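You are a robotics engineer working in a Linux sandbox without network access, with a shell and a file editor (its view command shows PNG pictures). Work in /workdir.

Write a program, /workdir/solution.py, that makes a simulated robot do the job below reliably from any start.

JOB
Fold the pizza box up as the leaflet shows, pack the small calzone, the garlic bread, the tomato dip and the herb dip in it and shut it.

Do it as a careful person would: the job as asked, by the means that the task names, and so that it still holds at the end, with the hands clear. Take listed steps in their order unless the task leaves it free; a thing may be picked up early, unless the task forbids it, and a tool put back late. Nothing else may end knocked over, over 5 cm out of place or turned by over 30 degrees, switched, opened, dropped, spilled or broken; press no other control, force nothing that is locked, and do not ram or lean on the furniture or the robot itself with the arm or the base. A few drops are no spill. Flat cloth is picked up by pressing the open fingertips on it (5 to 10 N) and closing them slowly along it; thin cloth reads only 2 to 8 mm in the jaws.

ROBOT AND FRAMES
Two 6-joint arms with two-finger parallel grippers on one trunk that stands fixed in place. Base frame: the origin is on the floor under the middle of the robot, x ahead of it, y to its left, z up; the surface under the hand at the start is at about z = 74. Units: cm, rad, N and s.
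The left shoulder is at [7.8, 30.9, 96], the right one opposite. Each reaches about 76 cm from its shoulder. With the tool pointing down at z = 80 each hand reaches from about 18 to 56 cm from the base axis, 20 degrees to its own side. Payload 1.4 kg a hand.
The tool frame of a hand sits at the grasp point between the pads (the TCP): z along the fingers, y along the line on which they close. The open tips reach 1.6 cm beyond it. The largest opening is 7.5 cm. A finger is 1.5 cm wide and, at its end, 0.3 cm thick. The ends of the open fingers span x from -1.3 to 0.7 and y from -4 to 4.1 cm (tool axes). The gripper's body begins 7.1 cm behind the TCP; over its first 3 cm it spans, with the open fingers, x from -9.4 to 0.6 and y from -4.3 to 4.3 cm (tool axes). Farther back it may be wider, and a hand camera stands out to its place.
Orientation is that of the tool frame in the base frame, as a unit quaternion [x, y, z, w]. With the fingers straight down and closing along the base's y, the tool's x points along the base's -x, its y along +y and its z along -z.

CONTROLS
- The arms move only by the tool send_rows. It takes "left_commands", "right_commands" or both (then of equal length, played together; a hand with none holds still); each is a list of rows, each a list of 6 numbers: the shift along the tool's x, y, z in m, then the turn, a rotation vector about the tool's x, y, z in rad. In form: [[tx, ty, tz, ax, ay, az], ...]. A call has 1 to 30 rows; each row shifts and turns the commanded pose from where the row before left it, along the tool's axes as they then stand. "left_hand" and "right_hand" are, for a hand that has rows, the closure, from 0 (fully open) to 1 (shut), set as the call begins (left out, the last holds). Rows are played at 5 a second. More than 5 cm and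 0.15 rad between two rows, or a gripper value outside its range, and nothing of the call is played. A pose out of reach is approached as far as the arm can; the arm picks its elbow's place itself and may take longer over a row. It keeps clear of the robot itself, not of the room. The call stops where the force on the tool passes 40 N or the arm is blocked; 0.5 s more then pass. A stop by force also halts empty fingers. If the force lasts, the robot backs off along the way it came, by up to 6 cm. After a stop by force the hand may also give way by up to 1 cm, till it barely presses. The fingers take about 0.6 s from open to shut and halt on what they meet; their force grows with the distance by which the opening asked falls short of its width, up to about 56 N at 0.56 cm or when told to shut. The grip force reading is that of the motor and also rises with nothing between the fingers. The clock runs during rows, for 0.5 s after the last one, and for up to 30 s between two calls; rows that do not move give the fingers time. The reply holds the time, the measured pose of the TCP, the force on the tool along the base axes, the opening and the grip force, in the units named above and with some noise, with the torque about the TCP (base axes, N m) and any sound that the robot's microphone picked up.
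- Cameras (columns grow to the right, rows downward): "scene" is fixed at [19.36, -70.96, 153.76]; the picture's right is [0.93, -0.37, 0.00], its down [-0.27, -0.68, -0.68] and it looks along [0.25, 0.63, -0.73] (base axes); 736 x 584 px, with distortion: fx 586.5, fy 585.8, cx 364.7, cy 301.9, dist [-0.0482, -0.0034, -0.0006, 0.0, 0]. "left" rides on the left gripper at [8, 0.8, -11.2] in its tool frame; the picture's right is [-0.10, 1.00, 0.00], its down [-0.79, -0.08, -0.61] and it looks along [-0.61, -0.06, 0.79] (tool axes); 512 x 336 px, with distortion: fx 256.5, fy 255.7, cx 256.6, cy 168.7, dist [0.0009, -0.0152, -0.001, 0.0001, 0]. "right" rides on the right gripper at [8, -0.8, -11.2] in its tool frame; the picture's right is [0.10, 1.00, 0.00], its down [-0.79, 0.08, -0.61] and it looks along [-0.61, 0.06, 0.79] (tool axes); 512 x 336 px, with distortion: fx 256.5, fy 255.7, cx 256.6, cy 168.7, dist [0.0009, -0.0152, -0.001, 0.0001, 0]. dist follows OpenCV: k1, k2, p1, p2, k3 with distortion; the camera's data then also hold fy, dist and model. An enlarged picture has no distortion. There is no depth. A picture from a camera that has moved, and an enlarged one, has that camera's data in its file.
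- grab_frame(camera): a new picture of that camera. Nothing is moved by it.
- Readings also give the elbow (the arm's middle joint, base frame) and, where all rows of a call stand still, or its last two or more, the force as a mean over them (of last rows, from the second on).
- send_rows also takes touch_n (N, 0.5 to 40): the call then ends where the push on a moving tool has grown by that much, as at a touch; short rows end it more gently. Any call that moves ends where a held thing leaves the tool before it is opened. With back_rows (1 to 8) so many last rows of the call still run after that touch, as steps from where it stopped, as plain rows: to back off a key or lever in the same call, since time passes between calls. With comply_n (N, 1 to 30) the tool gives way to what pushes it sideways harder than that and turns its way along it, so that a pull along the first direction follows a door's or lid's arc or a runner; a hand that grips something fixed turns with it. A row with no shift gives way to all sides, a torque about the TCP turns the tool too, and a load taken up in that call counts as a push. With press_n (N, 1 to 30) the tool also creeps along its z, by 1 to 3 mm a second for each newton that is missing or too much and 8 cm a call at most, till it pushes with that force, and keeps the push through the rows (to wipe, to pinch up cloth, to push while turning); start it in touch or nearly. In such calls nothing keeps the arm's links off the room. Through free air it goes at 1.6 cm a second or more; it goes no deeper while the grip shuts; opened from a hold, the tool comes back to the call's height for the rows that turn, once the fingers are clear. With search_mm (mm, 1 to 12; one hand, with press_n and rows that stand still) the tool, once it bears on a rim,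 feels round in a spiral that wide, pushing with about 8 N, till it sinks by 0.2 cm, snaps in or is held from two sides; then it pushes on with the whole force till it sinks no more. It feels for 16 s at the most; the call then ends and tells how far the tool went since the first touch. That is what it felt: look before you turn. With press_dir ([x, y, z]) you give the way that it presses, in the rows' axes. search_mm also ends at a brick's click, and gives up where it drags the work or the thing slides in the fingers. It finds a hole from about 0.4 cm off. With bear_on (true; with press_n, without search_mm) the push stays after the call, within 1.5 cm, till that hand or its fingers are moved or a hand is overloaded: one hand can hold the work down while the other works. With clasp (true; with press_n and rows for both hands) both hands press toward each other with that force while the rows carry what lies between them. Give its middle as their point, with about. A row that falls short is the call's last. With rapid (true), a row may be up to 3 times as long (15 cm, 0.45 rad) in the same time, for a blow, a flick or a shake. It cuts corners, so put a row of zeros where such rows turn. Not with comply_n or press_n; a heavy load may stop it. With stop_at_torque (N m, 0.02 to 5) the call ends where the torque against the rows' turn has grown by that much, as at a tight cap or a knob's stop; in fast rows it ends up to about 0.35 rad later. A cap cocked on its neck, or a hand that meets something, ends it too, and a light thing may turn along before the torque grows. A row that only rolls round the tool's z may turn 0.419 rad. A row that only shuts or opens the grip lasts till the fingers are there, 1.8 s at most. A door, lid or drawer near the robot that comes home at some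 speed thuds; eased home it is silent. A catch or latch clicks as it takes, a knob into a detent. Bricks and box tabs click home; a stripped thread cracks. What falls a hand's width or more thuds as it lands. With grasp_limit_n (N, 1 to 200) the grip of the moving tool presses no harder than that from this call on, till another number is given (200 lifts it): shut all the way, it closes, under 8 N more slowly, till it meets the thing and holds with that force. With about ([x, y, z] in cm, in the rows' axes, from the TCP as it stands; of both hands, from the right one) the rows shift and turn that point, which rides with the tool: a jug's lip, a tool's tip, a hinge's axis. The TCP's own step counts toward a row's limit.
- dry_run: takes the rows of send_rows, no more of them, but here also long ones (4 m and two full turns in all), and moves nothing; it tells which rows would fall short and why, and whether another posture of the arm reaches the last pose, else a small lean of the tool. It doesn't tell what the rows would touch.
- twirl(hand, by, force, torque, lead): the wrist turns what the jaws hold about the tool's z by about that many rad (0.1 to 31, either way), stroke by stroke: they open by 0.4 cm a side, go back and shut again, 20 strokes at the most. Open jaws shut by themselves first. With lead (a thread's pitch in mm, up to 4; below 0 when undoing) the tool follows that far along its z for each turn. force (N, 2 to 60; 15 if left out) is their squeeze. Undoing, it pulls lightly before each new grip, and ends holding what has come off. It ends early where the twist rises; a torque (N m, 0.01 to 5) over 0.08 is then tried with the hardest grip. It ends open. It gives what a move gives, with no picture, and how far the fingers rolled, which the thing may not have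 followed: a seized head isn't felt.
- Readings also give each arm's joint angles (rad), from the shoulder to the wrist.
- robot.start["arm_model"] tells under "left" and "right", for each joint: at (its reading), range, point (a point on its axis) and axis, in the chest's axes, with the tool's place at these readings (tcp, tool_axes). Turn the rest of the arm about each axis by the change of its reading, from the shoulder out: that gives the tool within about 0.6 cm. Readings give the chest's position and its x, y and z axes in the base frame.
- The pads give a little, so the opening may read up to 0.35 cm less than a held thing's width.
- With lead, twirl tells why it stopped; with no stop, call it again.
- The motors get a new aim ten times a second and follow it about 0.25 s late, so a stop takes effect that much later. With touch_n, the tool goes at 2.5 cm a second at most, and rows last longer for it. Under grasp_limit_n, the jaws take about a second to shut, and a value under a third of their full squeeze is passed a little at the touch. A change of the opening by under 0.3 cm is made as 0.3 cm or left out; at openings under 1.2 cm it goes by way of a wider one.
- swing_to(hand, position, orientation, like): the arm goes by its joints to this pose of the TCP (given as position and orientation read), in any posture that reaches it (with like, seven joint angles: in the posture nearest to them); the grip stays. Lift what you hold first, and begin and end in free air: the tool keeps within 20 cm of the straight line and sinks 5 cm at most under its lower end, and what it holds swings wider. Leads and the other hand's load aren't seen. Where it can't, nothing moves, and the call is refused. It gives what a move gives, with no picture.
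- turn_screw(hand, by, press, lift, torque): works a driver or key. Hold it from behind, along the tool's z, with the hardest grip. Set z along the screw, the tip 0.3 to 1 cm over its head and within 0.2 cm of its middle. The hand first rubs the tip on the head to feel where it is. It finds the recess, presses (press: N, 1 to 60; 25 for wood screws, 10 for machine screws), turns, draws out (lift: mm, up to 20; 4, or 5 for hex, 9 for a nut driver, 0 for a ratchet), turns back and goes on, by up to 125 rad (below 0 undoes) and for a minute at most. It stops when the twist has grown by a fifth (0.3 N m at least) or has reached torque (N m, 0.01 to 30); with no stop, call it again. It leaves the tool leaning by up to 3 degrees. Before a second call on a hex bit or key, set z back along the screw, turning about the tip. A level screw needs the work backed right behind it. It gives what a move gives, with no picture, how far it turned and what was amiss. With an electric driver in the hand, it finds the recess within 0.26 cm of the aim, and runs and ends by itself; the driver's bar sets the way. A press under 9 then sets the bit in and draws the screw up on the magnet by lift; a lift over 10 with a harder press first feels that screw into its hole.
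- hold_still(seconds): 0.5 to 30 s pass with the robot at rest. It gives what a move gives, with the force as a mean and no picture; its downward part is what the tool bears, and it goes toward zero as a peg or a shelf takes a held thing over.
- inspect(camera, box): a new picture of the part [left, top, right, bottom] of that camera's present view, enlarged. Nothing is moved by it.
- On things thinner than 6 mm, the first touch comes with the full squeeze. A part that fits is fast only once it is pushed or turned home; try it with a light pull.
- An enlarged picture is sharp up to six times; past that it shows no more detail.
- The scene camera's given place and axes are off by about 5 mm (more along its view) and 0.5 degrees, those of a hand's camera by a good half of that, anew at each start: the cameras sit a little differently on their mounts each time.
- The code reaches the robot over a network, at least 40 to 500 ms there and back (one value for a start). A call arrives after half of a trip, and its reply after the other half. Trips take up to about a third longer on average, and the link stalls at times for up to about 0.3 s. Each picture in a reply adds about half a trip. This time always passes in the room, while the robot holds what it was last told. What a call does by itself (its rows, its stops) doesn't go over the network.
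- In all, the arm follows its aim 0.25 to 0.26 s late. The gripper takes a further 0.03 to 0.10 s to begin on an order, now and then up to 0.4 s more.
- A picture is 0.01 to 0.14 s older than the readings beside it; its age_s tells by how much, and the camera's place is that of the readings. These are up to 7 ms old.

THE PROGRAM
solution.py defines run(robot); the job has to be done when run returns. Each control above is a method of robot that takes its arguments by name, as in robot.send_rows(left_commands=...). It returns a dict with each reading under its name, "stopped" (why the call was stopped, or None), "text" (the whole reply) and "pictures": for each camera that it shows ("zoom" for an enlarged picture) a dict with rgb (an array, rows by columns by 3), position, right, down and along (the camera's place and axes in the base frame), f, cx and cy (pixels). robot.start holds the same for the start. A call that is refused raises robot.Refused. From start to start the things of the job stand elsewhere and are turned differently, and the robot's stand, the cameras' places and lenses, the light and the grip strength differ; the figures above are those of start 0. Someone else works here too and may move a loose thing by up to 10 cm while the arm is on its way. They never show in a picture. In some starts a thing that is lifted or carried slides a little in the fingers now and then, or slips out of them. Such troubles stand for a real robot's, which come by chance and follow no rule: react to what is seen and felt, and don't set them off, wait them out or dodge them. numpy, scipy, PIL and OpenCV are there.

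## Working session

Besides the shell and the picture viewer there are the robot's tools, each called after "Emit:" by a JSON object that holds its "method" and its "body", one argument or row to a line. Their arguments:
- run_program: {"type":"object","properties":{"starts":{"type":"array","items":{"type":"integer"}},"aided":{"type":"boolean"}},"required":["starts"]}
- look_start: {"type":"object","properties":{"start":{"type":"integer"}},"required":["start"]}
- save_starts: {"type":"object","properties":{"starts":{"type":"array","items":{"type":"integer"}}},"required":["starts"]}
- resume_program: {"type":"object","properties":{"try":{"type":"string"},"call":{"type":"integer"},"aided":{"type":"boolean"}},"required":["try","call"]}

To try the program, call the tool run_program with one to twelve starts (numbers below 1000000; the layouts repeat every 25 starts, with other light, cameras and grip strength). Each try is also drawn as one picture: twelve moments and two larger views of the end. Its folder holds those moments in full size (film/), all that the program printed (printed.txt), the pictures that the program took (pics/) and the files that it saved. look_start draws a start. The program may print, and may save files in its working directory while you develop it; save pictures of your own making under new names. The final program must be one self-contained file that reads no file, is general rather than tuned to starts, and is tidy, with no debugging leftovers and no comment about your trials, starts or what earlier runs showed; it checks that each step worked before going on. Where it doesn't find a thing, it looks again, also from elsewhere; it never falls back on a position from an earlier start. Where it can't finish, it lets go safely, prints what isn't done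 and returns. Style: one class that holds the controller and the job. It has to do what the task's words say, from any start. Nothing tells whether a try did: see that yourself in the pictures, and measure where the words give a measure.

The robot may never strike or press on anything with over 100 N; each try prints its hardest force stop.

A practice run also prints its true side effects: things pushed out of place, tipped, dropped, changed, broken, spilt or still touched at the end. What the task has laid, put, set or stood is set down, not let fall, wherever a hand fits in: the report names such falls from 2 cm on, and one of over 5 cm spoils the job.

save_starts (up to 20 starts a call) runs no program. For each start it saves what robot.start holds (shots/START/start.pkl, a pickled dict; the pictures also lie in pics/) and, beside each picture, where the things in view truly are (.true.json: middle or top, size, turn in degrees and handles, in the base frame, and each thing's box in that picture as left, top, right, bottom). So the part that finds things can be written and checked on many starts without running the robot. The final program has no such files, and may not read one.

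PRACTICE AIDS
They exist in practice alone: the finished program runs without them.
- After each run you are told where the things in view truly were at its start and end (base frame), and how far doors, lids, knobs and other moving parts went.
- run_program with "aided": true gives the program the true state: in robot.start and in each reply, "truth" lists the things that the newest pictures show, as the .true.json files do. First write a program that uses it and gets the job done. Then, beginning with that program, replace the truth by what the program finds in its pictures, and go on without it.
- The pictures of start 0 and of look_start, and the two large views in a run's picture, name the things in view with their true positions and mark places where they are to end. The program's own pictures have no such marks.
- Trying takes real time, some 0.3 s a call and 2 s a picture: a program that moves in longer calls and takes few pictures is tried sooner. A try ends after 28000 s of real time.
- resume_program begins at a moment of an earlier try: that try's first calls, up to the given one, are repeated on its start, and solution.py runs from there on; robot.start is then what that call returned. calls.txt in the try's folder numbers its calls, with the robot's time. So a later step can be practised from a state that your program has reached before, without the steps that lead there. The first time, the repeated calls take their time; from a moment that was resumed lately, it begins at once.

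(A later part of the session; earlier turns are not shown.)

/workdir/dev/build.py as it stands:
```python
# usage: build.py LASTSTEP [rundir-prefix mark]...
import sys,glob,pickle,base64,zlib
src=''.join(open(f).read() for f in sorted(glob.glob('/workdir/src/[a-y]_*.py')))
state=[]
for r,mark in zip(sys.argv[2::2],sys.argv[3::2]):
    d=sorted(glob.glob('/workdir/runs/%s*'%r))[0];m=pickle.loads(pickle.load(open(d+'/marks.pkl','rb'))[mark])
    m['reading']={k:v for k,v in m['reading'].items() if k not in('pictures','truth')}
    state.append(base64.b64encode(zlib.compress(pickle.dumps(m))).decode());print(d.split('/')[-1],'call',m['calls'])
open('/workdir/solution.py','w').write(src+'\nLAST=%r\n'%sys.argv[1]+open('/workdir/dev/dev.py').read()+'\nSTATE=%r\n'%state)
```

```bash
cd /workdir && python3 dev/build.py shut && python3 -c "import ast;ast.parse(open('solution.py').read())" && rm -rf tmp/src_071 && cp -r src tmp/src_071 && df -h /workdir | tail -1
```

```text
/dev/vda        252G  7.6G   74G  10% /
```

Emit:
{"method": "run_program", "body": {
  "starts": [50,76,77,53,55,58,60,62,89,65,72,73],
  "aided": true
}}

```text
start 50: the program ran to its end; ended at 1751 s after 1421 calls; force stops 1, the hardest at 40 N; side effects: none; picture: runs/071_start50/film.png
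truly, at the start (base frame, cm): pizza box middle [47.5, -14.2, 74.1], turned -1.0 degrees; small calzone middle [54.0, 33.8, 76.5], turned 142.0 degrees; pizza box inside top [47.5, -14.0, 74.3], turned -1.0 degrees; garlic bread middle [43.7, 42.0, 76.2], turned 142.0 degrees; tomato dip middle [33.7, -41.8, 75.5], turned -107.0 degrees; herb dip middle [56.1, -43.2, 75.5], turned 125.0 degrees; pizza box left front ear middle [35.1, -26.7, 74.1], turned to -0.0 degrees (shut 90.0, open 0.0); pizza box left side middle [35.4, -13.9, 74.1], turned to 0.0 degrees (shut 90.0, open 0.0); pizza box front wall middle [47.2, -26.8, 74.1], turned to -0.0 degrees (shut 90.0, open 0.0); pizza box wall top middle [47.1, -29.6, 74.1], turned to -0.0 degrees (shut 90.0, open 0.0); pizza box inner wall middle [47.1, -32.4, 74.1], turned to 0.0 degrees (shut 90.0, open 0.0); pizza box left back ear middle [35.7, -1.3, 74.1], turned to 0.0 degrees (shut 90.0, open 0.0); serving board middle [49.4, 37.6, 74.5], turned 52.0 degrees; pizza box back wall middle [47.8, -1.6, 74.1], turned to -0.0 degrees (shut 90.0, open 0.0); pizza box right front ear middle [59.3, -27.2, 74.1], turned to -0.0 degrees (shut 90.0, open 0.0); pizza box right side middle [59.6, -14.5, 74.1], turned to 0.0 degrees (shut 90.0, open 0.0)
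truly, at the end (base frame, cm): pizza box middle [39.9, -12.9, 74.1], turned 4.0 degrees; pizza box left front ear middle [33.8, -23.1, 76.6], turned to 89.6 degrees (shut 90.0, open 0.0); pizza box wall top middle [40.6, -22.7, 79.1], turned to 90.1 degrees (shut 90.0, open 0.0); pizza box front wall middle [40.6, -23.0, 76.6], turned to 89.4 degrees (shut 90.0, open 0.0); pizza box inner wall middle [40.5, -22.3, 76.6], turned to 89.1 degrees (shut 90.0, open 0.0); pizza box lid flap middle [40.5, -21.9, 76.4], turned to 85.3 degrees (shut 90.0, open 0.0); serving board middle [49.4, 37.6, 74.5], turned 52.0 degrees; pizza box left side middle [30.3, -13.5, 76.6], turned to 89.6 degrees (shut 90.0, open 0.0); pizza box left lid wing middle [30.6, -13.1, 76.8], turned to 88.5 degrees (shut 90.0, open 0.0); pizza box lid middle [39.9, -12.2, 78.7], turned to 94.4 degrees (shut 90.0, open 0.0); pizza box right lid wing middle [49.1, -11.8, 76.8], turned to 88.6 degrees (shut 90.0, open 0.0); pizza box right side middle [49.6, -12.2, 76.6], turned to 89.6 degrees (shut 90.0, open 0.0); pizza box left back ear middle [32.3, -3.5, 76.6], turned to 89.4 degrees (shut 90.0, open 0.0); pizza box back wall middle [39.2, -2.6, 76.6], turned to 87.6 degrees (shut 90.0, open 0.0); pizza box right back ear middle [46.1, -2.6, 76.6], turned to 89.5 degrees (shut 90.0, open 0.0)
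truly, parts that move: pizza box left front ear turns from 90 (shut) to 0 (open) degrees: -0 at the start, -33.3 to 141.7 on the way, 89.6 at the end; pizza box left side turns from 90 (shut) to 0 (open) degrees: 0 at the start, 0 to 143.5 on the way, 89.6 at the end; pizza box front wall turns from 90 (shut) to 0 (open) degrees: -0 at the start, -0 to 92.9 on the way, 89.4 at the end; pizza box wall top turns from 90 (shut) to 0 (open) degrees: -0 at the start, -1.4 to 98.3 on the way, 90.1 at the end; pizza box inner wall turns from 90 (shut) to 0 (open) degrees: 0 at the start, -1.5 to 108.6 on the way, 89.1 at the end; pizza box left back ear turns from 90 (shut) to 0 (open) degrees: 0 at the start, -17.3 to 153.1 on the way, 89.4 at the end; pizza box back wall turns from 90 (shut) to 0 (open) degrees: -0 at the start, -1.2 to 90.6 on the way, 87.6 at the end; pizza box right front ear turns from 90 (shut) to 0 (open) degrees: -0 at the start, -34.3 to 139.1 on the way, 89.6 at the end
Could not roll the front wall: a move was stopped.

start 76: the program ran to its end; ended at 1537 s after 1260 calls; force stops 0; side effects: none; picture: runs/071_start76/film.png
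truly, at the start (base frame, cm): pizza box middle [37.4, -19.0, 74.1], turned 6.0 degrees; small calzone middle [44.8, 43.3, 76.5], turned -58.0 degrees; pizza box inside top [37.4, -18.9, 74.3], turned 6.0 degrees; garlic bread middle [51.7, 32.0, 76.2], turned -58.0 degrees; tomato dip middle [28.6, -45.9, 75.5], turned -108.0 degrees; herb dip middle [46.2, -45.3, 75.5], turned -21.0 degrees; pizza box left side middle [25.3, -20.3, 74.1], turned to 0.0 degrees (shut 90.0, open 0.0); pizza box front wall middle [38.7, -31.6, 74.1], turned to -0.0 degrees (shut 90.0, open 0.0); pizza box left front ear middle [26.6, -33.0, 74.1], turned to -0.0 degrees (shut 90.0, open 0.0); pizza box wall top middle [39.0, -34.4, 74.1], turned to -0.0 degrees (shut 90.0, open 0.0); serving board middle [47.9, 38.1, 74.5], turned -148.0 degrees; pizza box back wall middle [36.1, -6.5, 74.1], turned to -0.0 degrees (shut 90.0, open 0.0); pizza box inner wall middle [39.2, -37.1, 74.1], turned to 0.0 degrees (shut 90.0, open 0.0); pizza box left back ear middle [24.1, -7.8, 74.1], turned to 0.0 degrees (shut 90.0, open 0.0); pizza box right side middle [49.4, -17.8, 74.1], turned to 0.0 degrees (shut 90.0, open 0.0); pizza box right front ear middle [50.7, -30.5, 74.1], turned to -0.0 degrees (shut 90.0, open 0.0)
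truly, at the end (base frame, cm): pizza box middle [39.3, -11.3, 74.1], turned 5.0 degrees; pizza box left front ear middle [33.5, -21.7, 76.6], turned to 89.6 degrees (shut 90.0, open 0.0); pizza box wall top middle [40.2, -21.1, 79.1], turned to 88.7 degrees (shut 90.0, open 0.0); pizza box front wall middle [40.2, -21.4, 76.6], turned to 89.4 degrees (shut 90.0, open 0.0); pizza box inner wall middle [40.2, -20.7, 76.7], turned to 90.5 degrees (shut 90.0, open 0.0); pizza box lid flap middle [40.1, -20.3, 76.4], turned to 85.3 degrees (shut 90.0, open 0.0); serving board middle [47.9, 38.1, 74.5], turned -148.0 degrees; pizza box left side middle [29.7, -12.2, 76.6], turned to 89.6 degrees (shut 90.0, open 0.0); pizza box left lid wing middle [30.0, -11.7, 76.8], turned to 88.7 degrees (shut 90.0, open 0.0); pizza box lid middle [39.2, -10.6, 78.7], turned to 94.4 degrees (shut 90.0, open 0.0); pizza box right lid wing middle [48.5, -10.0, 76.8], turned to 88.4 degrees (shut 90.0, open 0.0); pizza box right side middle [48.9, -10.4, 76.6], turned to 89.6 degrees (shut 90.0, open 0.0); pizza box back wall middle [38.3, -1.1, 76.6], turned to 87.5 degrees (shut 90.0, open 0.0); pizza box right back ear middle [45.3, -0.8, 76.6], turned to 89.4 degrees (shut 90.0, open 0.0)
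truly, parts that move: pizza box left side turns from 90 (shut) to 0 (open) degrees: 0 at the start, 0 to 143.7 on the way, 89.6 at the end; pizza box front wall turns from 90 (shut) to 0 (open) degrees: -0 at the start, -0 to 93 on the way, 89.4 at the end; pizza box left front ear turns from 90 (shut) to 0 (open) degrees: -0 at the start, -34.4 to 141.9 on the way, 89.6 at the end; pizza box wall top turns from 90 (shut) to 0 (open) degrees: -0 at the start, -1.4 to 98.3 on the way, 88.7 at the end; pizza box back wall turns from 90 (shut) to 0 (open) degrees: -0 at the start, -1.4 to 90.6 on the way, 87.5 at the end; pizza box inner wall turns from 90 (shut) to 0 (open) degrees: 0 at the start, -1.5 to 108.7 on the way, 90.5 at the end; pizza box left back ear turns from 90 (shut) to 0 (open) degrees: 0 at the start, -17.7 to 148.7 on the way, 89.4 at the end; pizza box right side turns from 90 (shut) to 0 (open) degrees: 0 at the start, 0 to 145.9 on the way, 89.6 at the end

start 77: the program ran to its end; ended at 824 s after 584 calls; force stops 0; side effects: none; picture: runs/071_start77/film.png
truly, at the start (base frame, cm): pizza box middle [39.2, -12.5, 74.1], turned 24.0 degrees; small calzone middle [61.1, 38.0, 76.5], turned -173.0 degrees; pizza box inside top [39.1, -12.3, 74.3], turned 24.0 degrees; garlic bread middle [48.0, 36.5, 76.2], turned -173.0 degrees; tomato dip middle [27.4, -36.7, 75.5], turned -141.0 degrees; herb dip middle [37.8, -50.0, 75.5], turned -25.0 degrees; pizza box left front ear middle [33.4, -29.1, 74.1], turned to -0.0 degrees (shut 90.0, open 0.0); pizza box front wall middle [44.3, -24.0, 74.1], turned to -0.0 degrees (shut 90.0, open 0.0); pizza box left side middle [28.1, -17.5, 74.1], turned to 0.0 degrees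 (shut 90.0, open 0.0); pizza box wall top middle [45.5, -26.6, 74.1], turned to -0.0 degrees (shut 90.0, open 0.0); pizza box inner wall middle [46.6, -29.1, 74.1], turned to 0.0 degrees (shut 90.0, open 0.0); pizza box right front ear middle [55.4, -19.2, 74.1], turned to -0.0 degrees (shut 90.0, open 0.0); pizza box left back ear middle [23.0, -6.0, 74.1], turned to 0.0 degrees (shut 90.0, open 0.0); pizza box right side middle [50.2, -7.5, 74.1], turned to 0.0 degrees (shut 90.0, open 0.0); pizza box back wall middle [34.0, -1.0, 74.1], turned to -0.0 degrees (shut 90.0, open 0.0); pizza box lid flap middle [24.2, 20.7, 74.1], turned to 0.0 degrees (shut 90.0, open 0.0)
truly, at the end (base frame, cm): pizza box middle [38.7, -4.8, 74.2], turned 21.0 degrees; small calzone middle [61.1, 38.1, 76.5], turned -173.0 degrees; pizza box inside top [38.7, -4.6, 74.3], turned 21.0 degrees; garlic bread middle [48.0, 36.6, 76.2], turned -173.0 degrees; tomato dip middle [27.4, -49.7, 75.5], turned -156.0 degrees; herb dip middle [37.8, -50.0, 75.5], turned -25.0 degrees; pizza box lid flap middle [25.8, 29.2, 74.2], turned to 0.0 degrees (shut 90.0, open 0.0); pizza box left front ear middle [35.9, -16.9, 76.9], turned to 80.8 degrees (shut 90.0, open 0.0); pizza box lid middle [29.9, 18.3, 74.2], turned to -0.0 degrees (shut 90.0, open 0.0); pizza box right lid wing middle [40.2, 22.6, 74.2], turned to 1.3 degrees (shut 90.0, open 0.0); pizza box inner wall middle [45.2, -21.6, 75.8], turned to 0.4 degrees (shut 90.0, open 0.0); pizza box wall top middle [44.2, -19.1, 75.2], turned to 0.1 degrees (shut 90.0, open 0.0); pizza box left lid wing middle [19.4, 14.7, 74.2], turned to 0.6 degrees (shut 90.0, open 0.0); pizza box front wall middle [43.2, -16.5, 74.7], turned to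 11.9 degrees (shut 90.0, open 0.0); pizza box left side middle [29.5, -8.3, 76.6], turned to 84.8 degrees (shut 90.0, open 0.0); serving board middle [55.1, 37.5, 74.5], turned 97.0 degrees
truly, parts that move: pizza box left front ear turns from 90 (shut) to 0 (open) degrees: -0 at the start, -31.4 to 140.7 on the way, 80.8 at the end; pizza box front wall turns from 90 (shut) to 0 (open) degrees: -0 at the start, -0 to 83.6 on the way, 11.9 at the end; pizza box left side turns from 90 (shut) to 0 (open) degrees: 0 at the start, 0 to 144.2 on the way, 84.8 at the end; pizza box wall top turns from 90 (shut) to 0 (open) degrees: -0 at the start, -1.4 to 9.6 on the way, 0.1 at the end; pizza box inner wall turns from 90 (shut) to 0 (open) degrees: 0 at the start, -1.5 to 8.3 on the way, 0.4 at the end; pizza box right front ear turns from 90 (shut) to 0 (open) degrees: -0 at the start, -34.1 to 139.4 on the way, 80.5 at the end; pizza box left back ear turns from 90 (shut) to 0 (open) degrees: 0 at the start, -19.3 to 1.3 on the way, -7.9 at the end; pizza box right side turns from 90 (shut) to 0 (open) degrees: 0 at the start, 0 to 145.9 on the way, 84.8 at the end
Could not fold the back ears in: the right hand cannot hold the box down.
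Could not fold the back ears in: the right hand cannot hold the box down.
Could not fold the back ears in: the right hand cannot hold the box down.

start 53: the program ran to its end; ended at 2051 s after 1336 calls; force stops 0; side effects: none; picture: runs/071_start53/film.png
truly, at the start (base frame, cm): pizza box middle [33.2, -4.2, 74.1], turned 0.0 degrees; small calzone middle [41.9, 45.3, 76.5], turned 132.0 degrees; pizza box inside top [33.2, -4.0, 74.3], turned 0.0 degrees; garlic bread middle [33.1, 55.1, 76.2], turned 132.0 degrees; tomato dip middle [40.1, -32.6, 75.5], turned -47.0 degrees; herb dip middle [39.2, -46.2, 75.5], turned 153.0 degrees; pizza box lid middle [33.1, 20.6, 74.1], turned to 0.0 degrees (shut 90.0, open 0.0); pizza box front wall middle [33.2, -16.8, 74.1], turned to -0.0 degrees (shut 90.0, open 0.0); pizza box wall top middle [33.3, -19.6, 74.1], turned to -0.0 degrees (shut 90.0, open 0.0); pizza box inner wall middle [33.3, -22.3, 74.1], turned to 0.0 degrees (shut 90.0, open 0.0); pizza box right front ear middle [45.3, -16.9, 74.1], turned to -0.0 degrees (shut 90.0, open 0.0); pizza box right lid wing middle [44.3, 20.9, 74.1], turned to 0.0 degrees (shut 90.0, open 0.0); pizza box lid flap middle [33.1, 32.2, 74.1], turned to 0.0 degrees (shut 90.0, open 0.0); pizza box left lid wing middle [22.0, 20.9, 74.1], turned to 0.0 degrees (shut 90.0, open 0.0); pizza box back wall middle [33.2, 8.5, 74.1], turned to -0.0 degrees (shut 90.0, open 0.0); pizza box right side middle [45.3, -4.1, 74.1], turned to 0.0 degrees (shut 90.0, open 0.0)
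truly, at the end (base frame, cm): pizza box middle [40.0, -11.2, 74.1], turned 5.0 degrees; pizza box left front ear middle [34.2, -21.6, 76.6], turned to 89.6 degrees (shut 90.0, open 0.0); serving board middle [38.0, 49.8, 74.5], turned 42.0 degrees; pizza box wall top middle [40.9, -21.0, 79.1], turned to 86.8 degrees (shut 90.0, open 0.0); pizza box front wall middle [40.9, -21.3, 76.6], turned to 89.4 degrees (shut 90.0, open 0.0); pizza box inner wall middle [40.9, -20.6, 76.7], turned to 92.3 degrees (shut 90.0, open 0.0); pizza box lid flap middle [40.8, -20.1, 76.4], turned to 85.3 degrees (shut 90.0, open 0.0); pizza box left side middle [30.4, -12.0, 76.6], turned to 89.6 degrees (shut 90.0, open 0.0); pizza box left lid wing middle [30.7, -11.6, 76.8], turned to 88.3 degrees (shut 90.0, open 0.0); pizza box lid middle [39.9, -10.4, 78.7], turned to 94.4 degrees (shut 90.0, open 0.0); pizza box right lid wing middle [49.2, -9.9, 76.8], turned to 88.8 degrees (shut 90.0, open 0.0); pizza box right side middle [49.6, -10.3, 76.6], turned to 89.6 degrees (shut 90.0, open 0.0); pizza box left back ear middle [32.2, -2.0, 76.6], turned to 89.5 degrees (shut 90.0, open 0.0); pizza box back wall middle [39.1, -0.9, 76.6], turned to 87.5 degrees (shut 90.0, open 0.0)
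truly, parts that move: pizza box lid turns from 90 (shut) to 0 (open) degrees: 0 at the start, -1.4 to 94.5 on the way, 94.4 at the end; pizza box front wall turns from 90 (shut) to 0 (open) degrees: -0 at the start, -0 to 92.8 on the way, 89.4 at the end; pizza box wall top turns from 90 (shut) to 0 (open) degrees: -0 at the start, -1.3 to 98.5 on the way, 86.8 at the end; pizza box inner wall turns from 90 (shut) to 0 (open) degrees: 0 at the start, -1.5 to 109.2 on the way, 92.3 at the end; pizza box right front ear turns from 90 (shut) to 0 (open) degrees: -0 at the start, -32.5 to 139.9 on the way, 89.6 at the end; pizza box right lid wing turns from 90 (shut) to 0 (open) degrees: 0 at the start, 0 to 149.8 on the way, 88.8 at the end; pizza box lid flap turns from 90 (shut) to 0 (open) degrees: 0 at the start, -18.1 to 115.4 on the way, 85.3 at the end; pizza box left lid wing turns from 90 (shut) to 0 (open) degrees: 0 at the start, -0.7 to 147.9 on the way, 88.3 at the end

start 55: the program ran to its end; ended at 1777 s after 1408 calls; force stops 0; side effects: none; picture: runs/071_start55/film.png
truly, at the start (base frame, cm): pizza box middle [38.5, 6.8, 74.1], turned -3.0 degrees; small calzone middle [50.0, 50.9, 76.5], turned 171.0 degrees; pizza box inside top [38.5, 7.0, 74.3], turned -3.0 degrees; garlic bread middle [37.0, 53.0, 76.2], turned 171.0 degrees; tomato dip middle [33.5, -21.3, 75.5], turned 140.0 degrees; herb dip middle [44.8, -21.6, 75.5], turned 49.0 degrees; pizza box left front ear middle [25.7, -5.2, 74.1], turned to -0.0 degrees (shut 90.0, open 0.0); pizza box left side middle [26.4, 7.5, 74.1], turned to 0.0 degrees (shut 90.0, open 0.0); pizza box left back ear middle [27.1, 20.0, 74.1], turned to 0.0 degrees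 (shut 90.0, open 0.0); pizza box front wall middle [37.8, -5.8, 74.1], turned to -0.0 degrees (shut 90.0, open 0.0); pizza box back wall middle [39.2, 19.4, 74.1], turned to -0.0 degrees (shut 90.0, open 0.0); pizza box wall top middle [37.7, -8.6, 74.1], turned to -0.0 degrees (shut 90.0, open 0.0); pizza box left lid wing middle [28.8, 32.5, 74.1], turned to 0.0 degrees (shut 90.0, open 0.0); pizza box inner wall middle [37.5, -11.3, 74.1], turned to 0.0 degrees (shut 90.0, open 0.0); pizza box lid middle [39.9, 31.5, 74.1], turned to 0.0 degrees (shut 90.0, open 0.0); pizza box right back ear middle [51.3, 18.7, 74.1], turned to 0.0 degrees (shut 90.0, open 0.0)
truly, at the end (base frame, cm): pizza box middle [38.8, -13.2, 74.1], turned 3.0 degrees; pizza box left front ear middle [32.6, -23.5, 76.6], turned to 89.6 degrees (shut 90.0, open 0.0); pizza box wall top middle [39.4, -23.1, 79.1], turned to 87.8 degrees (shut 90.0, open 0.0); pizza box front wall middle [39.4, -23.4, 76.6], turned to 89.4 degrees (shut 90.0, open 0.0); pizza box inner wall middle [39.3, -22.7, 76.7], turned to 91.3 degrees (shut 90.0, open 0.0); pizza box lid flap middle [39.3, -22.2, 76.4], turned to 85.3 degrees (shut 90.0, open 0.0); serving board middle [44.1, 51.9, 74.5], turned 81.0 degrees; pizza box left side middle [29.1, -13.8, 76.6], turned to 89.6 degrees (shut 90.0, open 0.0); pizza box right front ear middle [46.1, -22.6, 76.6], turned to 89.6 degrees (shut 90.0, open 0.0); pizza box left lid wing middle [29.5, -13.3, 76.8], turned to 88.0 degrees (shut 90.0, open 0.0); pizza box lid middle [38.7, -12.5, 78.7], turned to 94.4 degrees (shut 90.0, open 0.0); pizza box right side middle [48.4, -12.6, 76.6], turned to 89.6 degrees (shut 90.0, open 0.0); pizza box left back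 ear middle [31.3, -3.8, 76.6], turned to 89.4 degrees (shut 90.0, open 0.0); pizza box back wall middle [38.1, -3.0, 76.6], turned to 87.5 degrees (shut 90.0, open 0.0)
truly, parts that move: pizza box left front ear turns from 90 (shut) to 0 (open) degrees: -0 at the start, -29.2 to 140.8 on the way, 89.6 at the end; pizza box left side turns from 90 (shut) to 0 (open) degrees: 0 at the start, 0 to 143.4 on the way, 89.6 at the end; pizza box left back ear turns from 90 (shut) to 0 (open) degrees: 0 at the start, -16.9 to 152.1 on the way, 89.4 at the end; pizza box front wall turns from 90 (shut) to 0 (open) degrees: -0 at the start, -0 to 92.7 on the way, 89.4 at the end; pizza box back wall turns from 90 (shut) to 0 (open) degrees: -0 at the start, -2.1 to 90.6 on the way, 87.5 at the end; pizza box wall top turns from 90 (shut) to 0 (open) degrees: -0 at the start, -1.4 to 98.2 on the way, 87.8 at the end; pizza box left lid wing turns from 90 (shut) to 0 (open) degrees: 0 at the start, -1.2 to 147.6 on the way, 88 at the end; pizza box inner wall turns from 90 (shut) to 0 (open) degrees: 0 at the start, -1.5 to 109.5 on the way, 91.3 at the end

start 58: the program ran to its end; ended at 2075 s after 1544 calls; force stops 0; side effects: none; picture: runs/071_start58/film.png
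truly, at the start (base frame, cm): pizza box middle [46.2, 8.3, 74.1], turned -16.0 degrees; small calzone middle [58.6, 55.3, 76.5], turned 144.0 degrees; pizza box inside top [46.2, 8.5, 74.3], turned -16.0 degrees; garlic bread middle [48.1, 63.1, 76.2], turned 144.0 degrees; tomato dip middle [72.5, -24.2, 75.5], turned -78.0 degrees; herb dip middle [49.0, -26.7, 75.5], turned 95.0 degrees; pizza box left lid wing middle [42.2, 35.4, 74.1], turned to 0.0 degrees (shut 90.0, open 0.0); pizza box left back ear middle [37.9, 23.7, 74.1], turned to 0.0 degrees (shut 90.0, open 0.0); pizza box inner wall middle [41.3, -9.2, 74.1], turned to 0.0 degrees (shut 90.0, open 0.0); serving board middle [53.9, 58.9, 74.5], turned 54.0 degrees; pizza box wall top middle [42.0, -6.5, 74.1], turned to -0.0 degrees (shut 90.0, open 0.0); pizza box lid flap middle [56.0, 43.3, 74.1], turned to 0.0 degrees (shut 90.0, open 0.0); pizza box lid middle [52.9, 32.1, 74.1], turned to 0.0 degrees (shut 90.0, open 0.0)
truly, at the end (base frame, cm): pizza box middle [40.3, -12.2, 74.1], turned 10.0 degrees; small calzone middle [35.8, -9.5, 75.8], turned 96.0 degrees; garlic bread middle [43.5, -8.4, 75.5], turned 100.0 degrees; tomato dip middle [36.6, -18.2, 75.8], turned -98.0 degrees; herb dip middle [45.7, -16.5, 75.8], turned 179.0 degrees; pizza box lid flap middle [41.5, -19.3, 90.5], turned to -15.9 degrees (shut 90.0, open 0.0); pizza box wall top middle [42.0, -21.9, 79.1], turned to 89.5 degrees (shut 90.0, open 0.0); pizza box front wall middle [42.0, -22.3, 76.6], turned to 89.4 degrees (shut 90.0, open 0.0); pizza box inner wall middle [41.9, -21.6, 76.6], turned to 89.7 degrees (shut 90.0, open 0.0); pizza box left lid wing middle [30.9, -12.7, 82.5], turned to 88.2 degrees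 (shut 90.0, open 0.0); pizza box left side middle [30.7, -13.9, 76.6], turned to 89.6 degrees (shut 90.0, open 0.0); pizza box lid middle [39.8, -9.8, 84.0], turned to 65.5 degrees (shut 90.0, open 0.0); pizza box right lid wing middle [49.2, -9.4, 82.5], turned to 87.9 degrees (shut 90.0, open 0.0); pizza box right side middle [49.8, -10.5, 76.6], turned to 89.6 degrees (shut 90.0, open 0.0); pizza box left back ear middle [31.7, -3.7, 76.6], turned to 89.1 degrees (shut 90.0, open 0.0); serving board middle [53.9, 58.9, 74.5], turned 54.0 degrees
truly, parts that move: pizza box left lid wing turns from 90 (shut) to 0 (open) degrees: 0 at the start, 0 to 148.8 on the way, 88.2 at the end; pizza box left back ear turns from 90 (shut) to 0 (open) degrees: 0 at the start, -17.7 to 154.7 on the way, 89.1 at the end; pizza box inner wall turns from 90 (shut) to 0 (open) degrees: 0 at the start, -1.5 to 108 on the way, 89.7 at the end; pizza box wall top turns from 90 (shut) to 0 (open) degrees: -0 at the start, -1.4 to 98.4 on the way, 89.5 at the end; pizza box lid flap turns from 90 (shut) to 0 (open) degrees: 0 at the start, -66.5 to 107.4 on the way, -15.9 at the end; pizza box lid turns from 90 (shut) to 0 (open) degrees: 0 at the start, -1.4 to 94.8 on the way, 65.5 at the end; pizza box left side turns from 90 (shut) to 0 (open) degrees: 0 at the start, 0 to 143.7 on the way, 89.6 at the end; pizza box back wall turns from 90 (shut) to 0 (open) degrees: -0 at the start, -1.5 to 90.7 on the way, 83.3 at the end
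Could not shut the box: the lid does not stay shut.
Could not shut the box: the lid does not stay shut.
Could not shut the box: the lid does not stay shut.

start 60: the program ran to its end; ended at 1701 s after 1368 calls; force stops 0; side effects: none; picture: runs/071_start60/film.png
truly, at the start (base frame, cm): pizza box middle [45.8, -5.3, 74.1], turned -13.0 degrees; small calzone middle [61.8, 41.9, 76.5], turned 139.0 degrees; pizza box inside top [45.9, -5.1, 74.3], turned -13.0 degrees; garlic bread middle [51.9, 50.7, 76.2], turned 139.0 degrees; tomato dip middle [36.9, -32.8, 75.5], turned 127.0 degrees; herb dip middle [54.3, -40.0, 75.5], turned -11.0 degrees; serving board middle [57.4, 46.0, 74.5], turned 49.0 degrees; pizza box inner wall middle [41.6, -23.0, 74.1], turned to 0.0 degrees (shut 90.0, open 0.0); pizza box lid flap middle [54.3, 30.1, 74.1], turned to 0.0 degrees (shut 90.0, open 0.0); pizza box left lid wing middle [40.8, 21.6, 74.1], turned to 0.0 degrees (shut 90.0, open 0.0); pizza box wall top middle [42.2, -20.3, 74.1], turned to -0.0 degrees (shut 90.0, open 0.0); pizza box front wall middle [42.9, -17.6, 74.1], turned to -0.0 degrees (shut 90.0, open 0.0); pizza box left front ear middle [31.1, -14.9, 74.1], turned to -0.0 degrees (shut 90.0, open 0.0); pizza box right front ear middle [54.6, -20.5, 74.1], turned to -0.0 degrees (shut 90.0, open 0.0); pizza box lid middle [51.6, 18.7, 74.1], turned to 0.0 degrees (shut 90.0, open 0.0)
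truly, at the end (base frame, cm): pizza box middle [39.2, -12.3, 74.1], turned 4.0 degrees; pizza box left front ear middle [33.2, -22.6, 76.6], turned to 89.6 degrees (shut 90.0, open 0.0); pizza box wall top middle [39.9, -22.1, 79.1], turned to 87.9 degrees (shut 90.0, open 0.0); pizza box front wall middle [39.9, -22.5, 76.6], turned to 89.4 degrees (shut 90.0, open 0.0); pizza box inner wall middle [39.9, -21.8, 76.7], turned to 91.3 degrees (shut 90.0, open 0.0); pizza box lid flap middle [39.9, -21.3, 76.4], turned to 85.3 degrees (shut 90.0, open 0.0); pizza box right front ear middle [46.6, -21.7, 76.6], turned to 89.6 degrees (shut 90.0, open 0.0); pizza box left side middle [29.6, -13.0, 76.6], turned to 89.6 degrees (shut 90.0, open 0.0); pizza box left lid wing middle [30.0, -12.5, 76.8], turned to 88.4 degrees (shut 90.0, open 0.0); pizza box lid middle [39.2, -11.6, 78.7], turned to 94.4 degrees (shut 90.0, open 0.0); serving board middle [57.4, 45.9, 74.5], turned 49.0 degrees; pizza box right lid wing middle [48.4, -11.2, 76.8], turned to 88.5 degrees (shut 90.0, open 0.0); pizza box right side middle [48.9, -11.6, 76.6], turned to 89.6 degrees (shut 90.0, open 0.0); pizza box back wall middle [38.5, -2.1, 76.6], turned to 87.5 degrees (shut 90.0, open 0.0); pizza box right back ear middle [45.5, -2.0, 76.6], turned to 89.5 degrees (shut 90.0, open 0.0)
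truly, parts that move: pizza box inner wall turns from 90 (shut) to 0 (open) degrees: 0 at the start, -1.5 to 109.6 on the way, 91.3 at the end; pizza box lid flap turns from 90 (shut) to 0 (open) degrees: 0 at the start, -17.1 to 111.4 on the way, 85.3 at the end; pizza box left lid wing turns from 90 (shut) to 0 (open) degrees: 0 at the start, -0.4 to 149 on the way, 88.4 at the end; pizza box wall top turns from 90 (shut) to 0 (open) degrees: -0 at the start, -1.2 to 98.4 on the way, 87.9 at the end; pizza box front wall turns from 90 (shut) to 0 (open) degrees: -0 at the start, -0 to 93.2 on the way, 89.4 at the end; pizza box left front ear turns from 90 (shut) to 0 (open) degrees: -0 at the start, -32.8 to 138.2 on the way, 89.6 at the end; pizza box right front ear turns from 90 (shut) to 0 (open) degrees: -0 at the start, -30.6 to 135.9 on the way, 89.6 at the end; pizza box lid turns from 90 (shut) to 0 (open) degrees: 0 at the start, -1.4 to 94.5 on the way, 94.4 at the end

start 62: the program ran to its end; ended at 1639 s after 1457 calls; force stops 0; side effects: none; picture: runs/071_start62/film.png
truly, at the start (base frame, cm): pizza box middle [47.7, -13.2, 74.1], turned 14.0 degrees; small calzone middle [42.3, 38.5, 76.5], turned 30.0 degrees; pizza box inside top [47.7, -13.0, 74.3], turned 14.0 degrees; garlic bread middle [53.8, 45.1, 76.2], turned 31.0 degrees; tomato dip middle [43.4, -47.7, 75.5], turned 139.0 degrees; herb dip middle [75.4, -34.4, 75.5], turned -166.0 degrees; pizza box left lid wing middle [30.9, 8.5, 74.1], turned to 0.0 degrees (shut 90.0, open 0.0); pizza box lid middle [41.8, 10.8, 74.1], turned to 0.0 degrees (shut 90.0, open 0.0); pizza box lid flap middle [39.0, 22.1, 74.1], turned to 0.0 degrees (shut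 90.0, open 0.0); pizza box left back ear middle [33.0, -3.9, 74.1], turned to 0.0 degrees (shut 90.0, open 0.0); pizza box left side middle [36.0, -16.1, 74.1], turned to 0.0 degrees (shut 90.0, open 0.0); pizza box back wall middle [44.7, -0.9, 74.1], turned to -0.0 degrees (shut 90.0, open 0.0); pizza box left front ear middle [39.1, -28.4, 74.1], turned to -0.0 degrees (shut 90.0, open 0.0); pizza box right lid wing middle [52.5, 13.8, 74.1], turned to 0.0 degrees (shut 90.0, open 0.0); pizza box front wall middle [50.8, -25.4, 74.1], turned to -0.0 degrees (shut 90.0, open 0.0); pizza box right back ear middle [56.5, 1.9, 74.1], turned to 0.0 degrees (shut 90.0, open 0.0)
truly, at the end (base frame, cm): pizza box middle [44.4, -4.0, 74.1], turned -5.0 degrees; small calzone middle [41.6, -2.0, 75.8], turned -95.0 degrees; garlic bread middle [48.9, -2.1, 75.5], turned -95.0 degrees; tomato dip middle [39.1, -9.5, 75.8], turned -153.0 degrees; herb dip middle [48.3, -10.4, 75.8], turned 140.0 degrees; serving board middle [47.4, 41.7, 74.5], turned -61.0 degrees; pizza box lid flap middle [43.8, -10.9, 90.8], turned to -16.9 degrees (shut 90.0, open 0.0); pizza box left front ear middle [36.8, -13.2, 76.6], turned to 89.6 degrees (shut 90.0, open 0.0); pizza box wall top middle [43.5, -13.8, 79.1], turned to 88.3 degrees (shut 90.0, open 0.0); pizza box front wall middle [43.5, -14.2, 76.6], turned to 89.4 degrees (shut 90.0, open 0.0); pizza box left lid wing middle [35.2, -2.0, 82.7], turned to 88.3 degrees (shut 90.0, open 0.0); pizza box left side middle [34.7, -3.2, 76.6], turned to 89.7 degrees (shut 90.0, open 0.0); pizza box left back ear middle [38.3, 6.4, 76.6], turned to 89.2 degrees (shut 90.0, open 0.0); pizza box lid middle [44.6, -1.5, 84.1], turned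 to 64.9 degrees (shut 90.0, open 0.0); pizza box back wall middle [45.3, 6.4, 76.6], turned to 83.1 degrees (shut 90.0, open 0.0); pizza box right lid wing middle [53.7, -3.6, 82.7], turned to 88.4 degrees (shut 90.0, open 0.0)
truly, parts that move: pizza box left lid wing turns from 90 (shut) to 0 (open) degrees: 0 at the start, -0.3 to 148.8 on the way, 88.3 at the end; pizza box lid turns from 90 (shut) to 0 (open) degrees: 0 at the start, -1.4 to 94.7 on the way, 64.9 at the end; pizza box lid flap turns from 90 (shut) to 0 (open) degrees: 0 at the start, -66.8 to 109.2 on the way, -16.9 at the end; pizza box left back ear turns from 90 (shut) to 0 (open) degrees: 0 at the start, -16 to 160.6 on the way, 89.2 at the end; pizza box left side turns from 90 (shut) to 0 (open) degrees: 0 at the start, 0 to 143.1 on the way, 89.7 at the end; pizza box back wall turns from 90 (shut) to 0 (open) degrees: -0 at the start, -2.6 to 90.8 on the way, 83.1 at the end; pizza box left front ear turns from 90 (shut) to 0 (open) degrees: -0 at the start, -30.7 to 143.8 on the way, 89.6 at the end; pizza box right lid wing turns from 90 (shut) to 0 (open) degrees: 0 at the start, -0.6 to 149.1 on the way, 88.4 at the end
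Could not shut the box: the lid does not stay shut.
Could not shut the box: the right hand cannot get at its work.
Could not shut the box: the right hand cannot get at its work.

start 89: the program ran to its end; ended at 1668 s after 1407 calls; force stops 0; side effects: none; picture: runs/071_start89/film.png
truly, at the start (base frame, cm): pizza box middle [39.1, -3.2, 74.1], turned 37.0 degrees; small calzone middle [51.5, 46.0, 76.5], turned 87.0 degrees; pizza box inside top [39.0, -3.1, 74.3], turned 37.0 degrees; garlic bread middle [52.4, 59.1, 76.2], turned 87.0 degrees; tomato dip middle [27.3, -39.6, 75.5], turned -32.0 degrees; herb dip middle [38.1, -34.3, 75.5], turned 176.0 degrees; pizza box left side middle [29.5, -10.6, 74.1], turned to 0.0 degrees (shut 90.0, open 0.0); pizza box lid middle [24.1, 16.4, 74.1], turned to -0.0 degrees (shut 90.0, open 0.0); pizza box right lid wing middle [32.7, 23.4, 74.1], turned to 0.0 degrees (shut 90.0, open 0.0); pizza box left back ear middle [21.9, -0.6, 74.1], turned to 0.0 degrees (shut 90.0, open 0.0); pizza box back wall middle [31.4, 6.8, 74.1], turned to -0.0 degrees (shut 90.0, open 0.0); pizza box right back ear middle [41.1, 14.1, 74.1], turned to 0.0 degrees (shut 90.0, open 0.0); pizza box lid flap middle [17.0, 25.7, 74.1], turned to 0.0 degrees (shut 90.0, open 0.0); pizza box left front ear middle [37.3, -20.7, 74.1], turned to -0.0 degrees (shut 90.0, open 0.0); pizza box left lid wing middle [15.0, 9.9, 74.1], turned to 0.0 degrees (shut 90.0, open 0.0); pizza box front wall middle [46.8, -13.3, 74.1], turned to -0.0 degrees (shut 90.0, open 0.0)
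truly, at the end (base frame, cm): pizza box middle [40.0, -9.0, 74.1], turned 11.0 degrees; pizza box left front ear middle [35.2, -19.9, 76.6], turned to 89.6 degrees (shut 90.0, open 0.0); pizza box wall top middle [41.8, -18.7, 79.1], turned to 88.4 degrees (shut 90.0, open 0.0); pizza box front wall middle [41.9, -19.0, 76.6], turned to 89.4 degrees (shut 90.0, open 0.0); pizza box inner wall middle [41.7, -18.3, 76.7], turned to 90.7 degrees (shut 90.0, open 0.0); pizza box left side middle [30.5, -10.8, 76.6], turned to 89.6 degrees (shut 90.0, open 0.0); pizza box left lid wing middle [30.8, -10.3, 76.8], turned to 88.3 degrees (shut 90.0, open 0.0); serving board middle [52.0, 51.9, 74.5], turned -3.0 degrees; pizza box lid middle [39.9, -8.3, 78.7], turned to 94.4 degrees (shut 90.0, open 0.0); pizza box right lid wing middle [49.0, -6.9, 76.8], turned to 88.6 degrees (shut 90.0, open 0.0); pizza box right side middle [49.5, -7.3, 76.6], turned to 89.6 degrees (shut 90.0, open 0.0); pizza box back wall middle [38.1, 1.1, 76.6], turned to 87.5 degrees (shut 90.0, open 0.0)
truly, parts that move: pizza box left side turns from 90 (shut) to 0 (open) degrees: 0 at the start, 0 to 143.2 on the way, 89.6 at the end; pizza box lid turns from 90 (shut) to 0 (open) degrees: -0 at the start, -1.4 to 94.4 on the way, 94.4 at the end; pizza box right lid wing turns from 90 (shut) to 0 (open) degrees: 0 at the start, -0.7 to 149.5 on the way, 88.6 at the end; pizza box left back ear turns from 90 (shut) to 0 (open) degrees: 0 at the start, -16.4 to 155.7 on the way, 89.5 at the end; pizza box back wall turns from 90 (shut) to 0 (open) degrees: -0 at the start, -2.7 to 90.7 on the way, 87.5 at the end; pizza box right back ear turns from 90 (shut) to 0 (open) degrees: 0 at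 the start, -22.8 to 160 on the way, 89.5 at the end; pizza box lid flap turns from 90 (shut) to 0 (open) degrees: 0 at the start, -20.5 to 113.8 on the way, 85.3 at the end; pizza box left front ear turns from 90 (shut) to 0 (open) degrees: -0 at the start, -33.4 to 134.7 on the way, 89.6 at the end

start 65: the program ran to its end; ended at 2043 s after 1507 calls; force stops 1, the hardest at 67 N; side effects: none; picture: runs/071_start65/film.png
truly, at the start (base frame, cm): pizza box middle [48.3, -2.3, 74.1], turned 16.0 degrees; small calzone middle [66.5, 50.4, 76.5], turned 156.0 degrees; pizza box inside top [48.3, -2.2, 74.3], turned 16.0 degrees; garlic bread middle [54.5, 55.9, 76.2], turned 156.0 degrees; tomato dip middle [70.2, -27.2, 75.5], turned -51.0 degrees; herb dip middle [58.3, -28.5, 75.5], turned 173.0 degrees; pizza box lid flap middle [38.6, 32.7, 74.1], turned to 0.0 degrees (shut 90.0, open 0.0); pizza box left front ear middle [40.1, -17.9, 74.1], turned to -0.0 degrees (shut 90.0, open 0.0); serving board middle [61.1, 53.0, 74.5], turned 66.0 degrees; pizza box inner wall middle [53.2, -19.8, 74.1], turned to 0.0 degrees (shut 90.0, open 0.0); pizza box wall top middle [52.5, -17.2, 74.1], turned to -0.0 degrees (shut 90.0, open 0.0); pizza box lid middle [41.7, 21.5, 74.1], turned to 0.0 degrees (shut 90.0, open 0.0); pizza box left lid wing middle [30.9, 18.8, 74.1], turned to 0.0 degrees (shut 90.0, open 0.0); pizza box front wall middle [51.7, -14.5, 74.1], turned to -0.0 degrees (shut 90.0, open 0.0); pizza box right lid wing middle [52.4, 24.8, 74.1], turned to 0.0 degrees (shut 90.0, open 0.0)
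truly, at the end (base frame, cm): pizza box middle [41.6, -11.1, 74.1], turned 10.0 degrees; pizza box left front ear middle [36.7, -21.9, 76.6], turned to 89.6 degrees (shut 90.0, open 0.0); pizza box wall top middle [43.3, -20.8, 79.1], turned to 87.9 degrees (shut 90.0, open 0.0); pizza box lid flap middle [43.2, -20.0, 77.7], turned to 87.3 degrees (shut 90.0, open 0.0); pizza box front wall middle [43.4, -21.1, 76.6], turned to 89.5 degrees (shut 90.0, open 0.0); pizza box inner wall middle [43.3, -20.5, 76.7], turned to 92.6 degrees (shut 90.0, open 0.0); pizza box left lid wing middle [32.4, -12.3, 77.5], turned to 88.2 degrees (shut 90.0, open 0.0); pizza box left side middle [32.1, -12.7, 76.6], turned to 89.2 degrees (shut 90.0, open 0.0); pizza box lid middle [41.5, -10.3, 79.4], turned to 90.7 degrees (shut 90.0, open 0.0); pizza box right lid wing middle [50.7, -9.1, 77.5], turned to 88.5 degrees (shut 90.0, open 0.0); pizza box right side middle [51.2, -9.4, 76.6], turned to 89.2 degrees (shut 90.0, open 0.0); serving board middle [61.1, 53.0, 74.5], turned 66.0 degrees; pizza box back wall middle [39.8, -0.9, 76.6], turned to 87.2 degrees (shut 90.0, open 0.0)
truly, parts that move: pizza box lid flap turns from 90 (shut) to 0 (open) degrees: 0 at the start, -20.6 to 108.7 on the way, 87.3 at the end; pizza box left front ear turns from 90 (shut) to 0 (open) degrees: -0 at the start, -32.3 to 136.7 on the way, 89.6 at the end; pizza box inner wall turns from 90 (shut) to 0 (open) degrees: 0 at the start, -1.9 to 110.3 on the way, 92.6 at the end; pizza box wall top turns from 90 (shut) to 0 (open) degrees: -0 at the start, -1.5 to 98.3 on the way, 87.9 at the end; pizza box lid turns from 90 (shut) to 0 (open) degrees: 0 at the start, -1.4 to 90.9 on the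 way, 90.7 at the end; pizza box left lid wing turns from 90 (shut) to 0 (open) degrees: 0 at the start, -0.5 to 148.4 on the way, 88.2 at the end; pizza box front wall turns from 90 (shut) to 0 (open) degrees: -0 at the start, -0 to 93.5 on the way, 89.5 at the end; pizza box right lid wing turns from 90 (shut) to 0 (open) degrees: 0 at the start, 0 to 149.9 on the way, 88.5 at the end

start 72: the program ran to its end; ended at 1622 s after 1460 calls; force stops 0; side effects: none; picture: runs/071_start72/film.png
truly, at the start (base frame, cm): pizza box middle [48.7, 4.5, 74.1], turned 142.0 degrees; small calzone middle [54.7, 37.1, 76.5], turned 62.0 degrees; pizza box inside top [48.6, 4.4, 74.3], turned 142.0 degrees; garlic bread middle [60.9, 48.7, 76.2], turned 62.0 degrees; tomato dip middle [46.2, -49.3, 75.5], turned -44.0 degrees; herb dip middle [62.2, -42.2, 75.5], turned 79.0 degrees; pizza box lid flap middle [26.3, -24.1, 74.1], turned to 0.0 degrees (shut 90.0, open 0.0); pizza box left lid wing middle [42.0, -22.1, 74.1], turned to 0.0 degrees (shut 90.0, open 0.0); serving board middle [57.6, 42.4, 74.5], turned -28.0 degrees; pizza box lid middle [33.4, -15.0, 74.1], turned to -0.0 degrees (shut 90.0, open 0.0); pizza box right front ear middle [47.0, 22.0, 74.1], turned to 0.0 degrees (shut 90.0, open 0.0)
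truly, at the end (base frame, cm): pizza box middle [39.8, 10.6, 74.1], turned 174.0 degrees; pizza box inside top [39.8, 10.4, 74.3], turned 174.0 degrees; pizza box right front ear middle [34.2, 21.1, 76.6], turned to 89.6 degrees (shut 90.0, open 0.0); pizza box wall top middle [40.9, 20.4, 79.1], turned to 88.0 degrees (shut 90.0, open 0.0); pizza box front wall middle [40.9, 20.7, 76.6], turned to 89.4 degrees (shut 90.0, open 0.0); pizza box inner wall middle [40.8, 20.0, 76.7], turned to 91.2 degrees (shut 90.0, open 0.0); pizza box lid flap middle [40.8, 19.6, 76.4], turned to 85.3 degrees (shut 90.0, open 0.0); pizza box right side middle [30.2, 11.6, 76.6], turned to 89.6 degrees (shut 90.0, open 0.0); pizza box right lid wing middle [30.6, 11.1, 76.8], turned to 88.0 degrees (shut 90.0, open 0.0); pizza box lid middle [39.8, 9.9, 78.7], turned to 94.4 degrees (shut 90.0, open 0.0); serving board middle [57.6, 42.4, 74.5], turned -28.0 degrees; pizza box left lid wing middle [49.0, 9.2, 76.8], turned to 88.5 degrees (shut 90.0, open 0.0); pizza box left side middle [49.4, 9.6, 76.6], turned to 89.6 degrees (shut 90.0, open 0.0); pizza box right back ear middle [31.9, 1.5, 76.6], turned to 89.5 degrees (shut 90.0, open 0.0); pizza box back wall middle [38.8, 0.4, 76.6], turned to 87.5 degrees (shut 90.0, open 0.0)
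truly, parts that move: pizza box lid flap turns from 90 (shut) to 0 (open) degrees: 0 at the start, -20.8 to 112.7 on the way, 85.3 at the end; pizza box left lid wing turns from 90 (shut) to 0 (open) degrees: 0 at the start, -0.3 to 149.2 on the way, 88.5 at the end; pizza box lid turns from 90 (shut) to 0 (open) degrees: -0 at the start, -1.5 to 94.5 on the way, 94.4 at the end; pizza box right front ear turns from 90 (shut) to 0 (open) degrees: 0 at the start, -28.9 to 137.8 on the way, 89.6 at the end; pizza box right side turns from 90 (shut) to 0 (open) degrees: 0 at the start, 0 to 143.7 on the way, 89.6 at the end; pizza box right lid wing turns from 90 (shut) to 0 (open) degrees: 0 at the start, -0.7 to 147.6 on the way, 88 at the end; pizza box left back ear turns from 90 (shut) to 0 (open) degrees: 0 at the start, -25.9 to 157.6 on the way, 89.4 at the end; pizza box back wall turns from 90 (shut) to 0 (open) degrees: -0 at the start, -3.8 to 90.7 on the way, 87.5 at the end

start 73: the program ran to its end; ended at 1965 s after 1403 calls; force stops 0; side effects: none; picture: runs/071_start73/film.png
truly, at the start (base frame, cm): pizza box middle [46.5, -8.4, 74.1], turned -9.0 degrees; small calzone middle [43.9, 45.9, 76.5], turned 7.0 degrees; pizza box inside top [46.5, -8.3, 74.3], turned -9.0 degrees; garlic bread middle [56.9, 47.5, 76.2], turned 8.0 degrees; tomato dip middle [30.7, -28.0, 75.5], turned 68.0 degrees; herb dip middle [41.7, -36.7, 75.5], turned 138.0 degrees; pizza box left side middle [34.6, -6.5, 74.1], turned to 0.0 degrees (shut 90.0, open 0.0); pizza box left front ear middle [32.5, -19.0, 74.1], turned to -0.0 degrees (shut 90.0, open 0.0); pizza box left back ear middle [36.6, 5.9, 74.1], turned to 0.0 degrees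 (shut 90.0, open 0.0); pizza box front wall middle [44.5, -20.9, 74.1], turned to -0.0 degrees (shut 90.0, open 0.0); serving board middle [49.8, 46.5, 74.5], turned -82.0 degrees; pizza box wall top middle [44.0, -23.6, 74.1], turned to -0.0 degrees (shut 90.0, open 0.0); pizza box inner wall middle [43.6, -26.3, 74.1], turned to 0.0 degrees (shut 90.0, open 0.0); pizza box back wall middle [48.6, 4.0, 74.1], turned to -0.0 degrees (shut 90.0, open 0.0); pizza box right side middle [58.5, -10.4, 74.1], turned to 0.0 degrees (shut 90.0, open 0.0); pizza box right front ear middle [56.4, -23.0, 74.1], turned to -0.0 degrees (shut 90.0, open 0.0)
truly, at the end (base frame, cm): pizza box middle [41.1, -11.6, 74.1], turned 5.0 degrees; pizza box left front ear middle [35.3, -22.1, 76.6], turned to 89.6 degrees (shut 90.0, open 0.0); pizza box wall top middle [42.0, -21.4, 79.1], turned to 87.0 degrees (shut 90.0, open 0.0); pizza box front wall middle [42.0, -21.8, 76.6], turned to 89.4 degrees (shut 90.0, open 0.0); pizza box inner wall middle [42.0, -21.0, 76.7], turned to 92.1 degrees (shut 90.0, open 0.0); pizza box lid flap middle [41.9, -20.6, 76.4], turned to 85.3 degrees (shut 90.0, open 0.0); serving board middle [49.8, 46.5, 74.5], turned -82.0 degrees; pizza box left side middle [31.4, -12.5, 76.6], turned to 89.6 degrees (shut 90.0, open 0.0); pizza box left lid wing middle [31.8, -12.1, 76.8], turned to 88.2 degrees (shut 90.0, open 0.0); pizza box lid middle [41.0, -10.9, 78.7], turned to 94.4 degrees (shut 90.0, open 0.0); pizza box right side middle [50.7, -10.7, 76.6], turned to 89.6 degrees (shut 90.0, open 0.0); pizza box back wall middle [40.1, -1.4, 76.6], turned to 87.5 degrees (shut 90.0, open 0.0)
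truly, parts that move: pizza box left side turns from 90 (shut) to 0 (open) degrees: 0 at the start, 0 to 142.6 on the way, 89.6 at the end; pizza box left front ear turns from 90 (shut) to 0 (open) degrees: -0 at the start, -32.4 to 137.5 on the way, 89.6 at the end; pizza box left back ear turns from 90 (shut) to 0 (open) degrees: 0 at the start, -14.2 to 160.9 on the way, 89.6 at the end; pizza box front wall turns from 90 (shut) to 0 (open) degrees: -0 at the start, -0 to 93.6 on the way, 89.4 at the end; pizza box wall top turns from 90 (shut) to 0 (open) degrees: -0 at the start, -1.4 to 98.4 on the way, 87 at the end; pizza box inner wall turns from 90 (shut) to 0 (open) degrees: 0 at the start, -1.4 to 109.7 on the way, 92.1 at the end; pizza box back wall turns from 90 (shut) to 0 (open) degrees: -0 at the start, -2.9 to 90.7 on the way, 87.5 at the end; pizza box right side turns from 90 (shut) to 0 (open) degrees: 0 at the start, 0 to 146 on the way, 89.6 at the end
```

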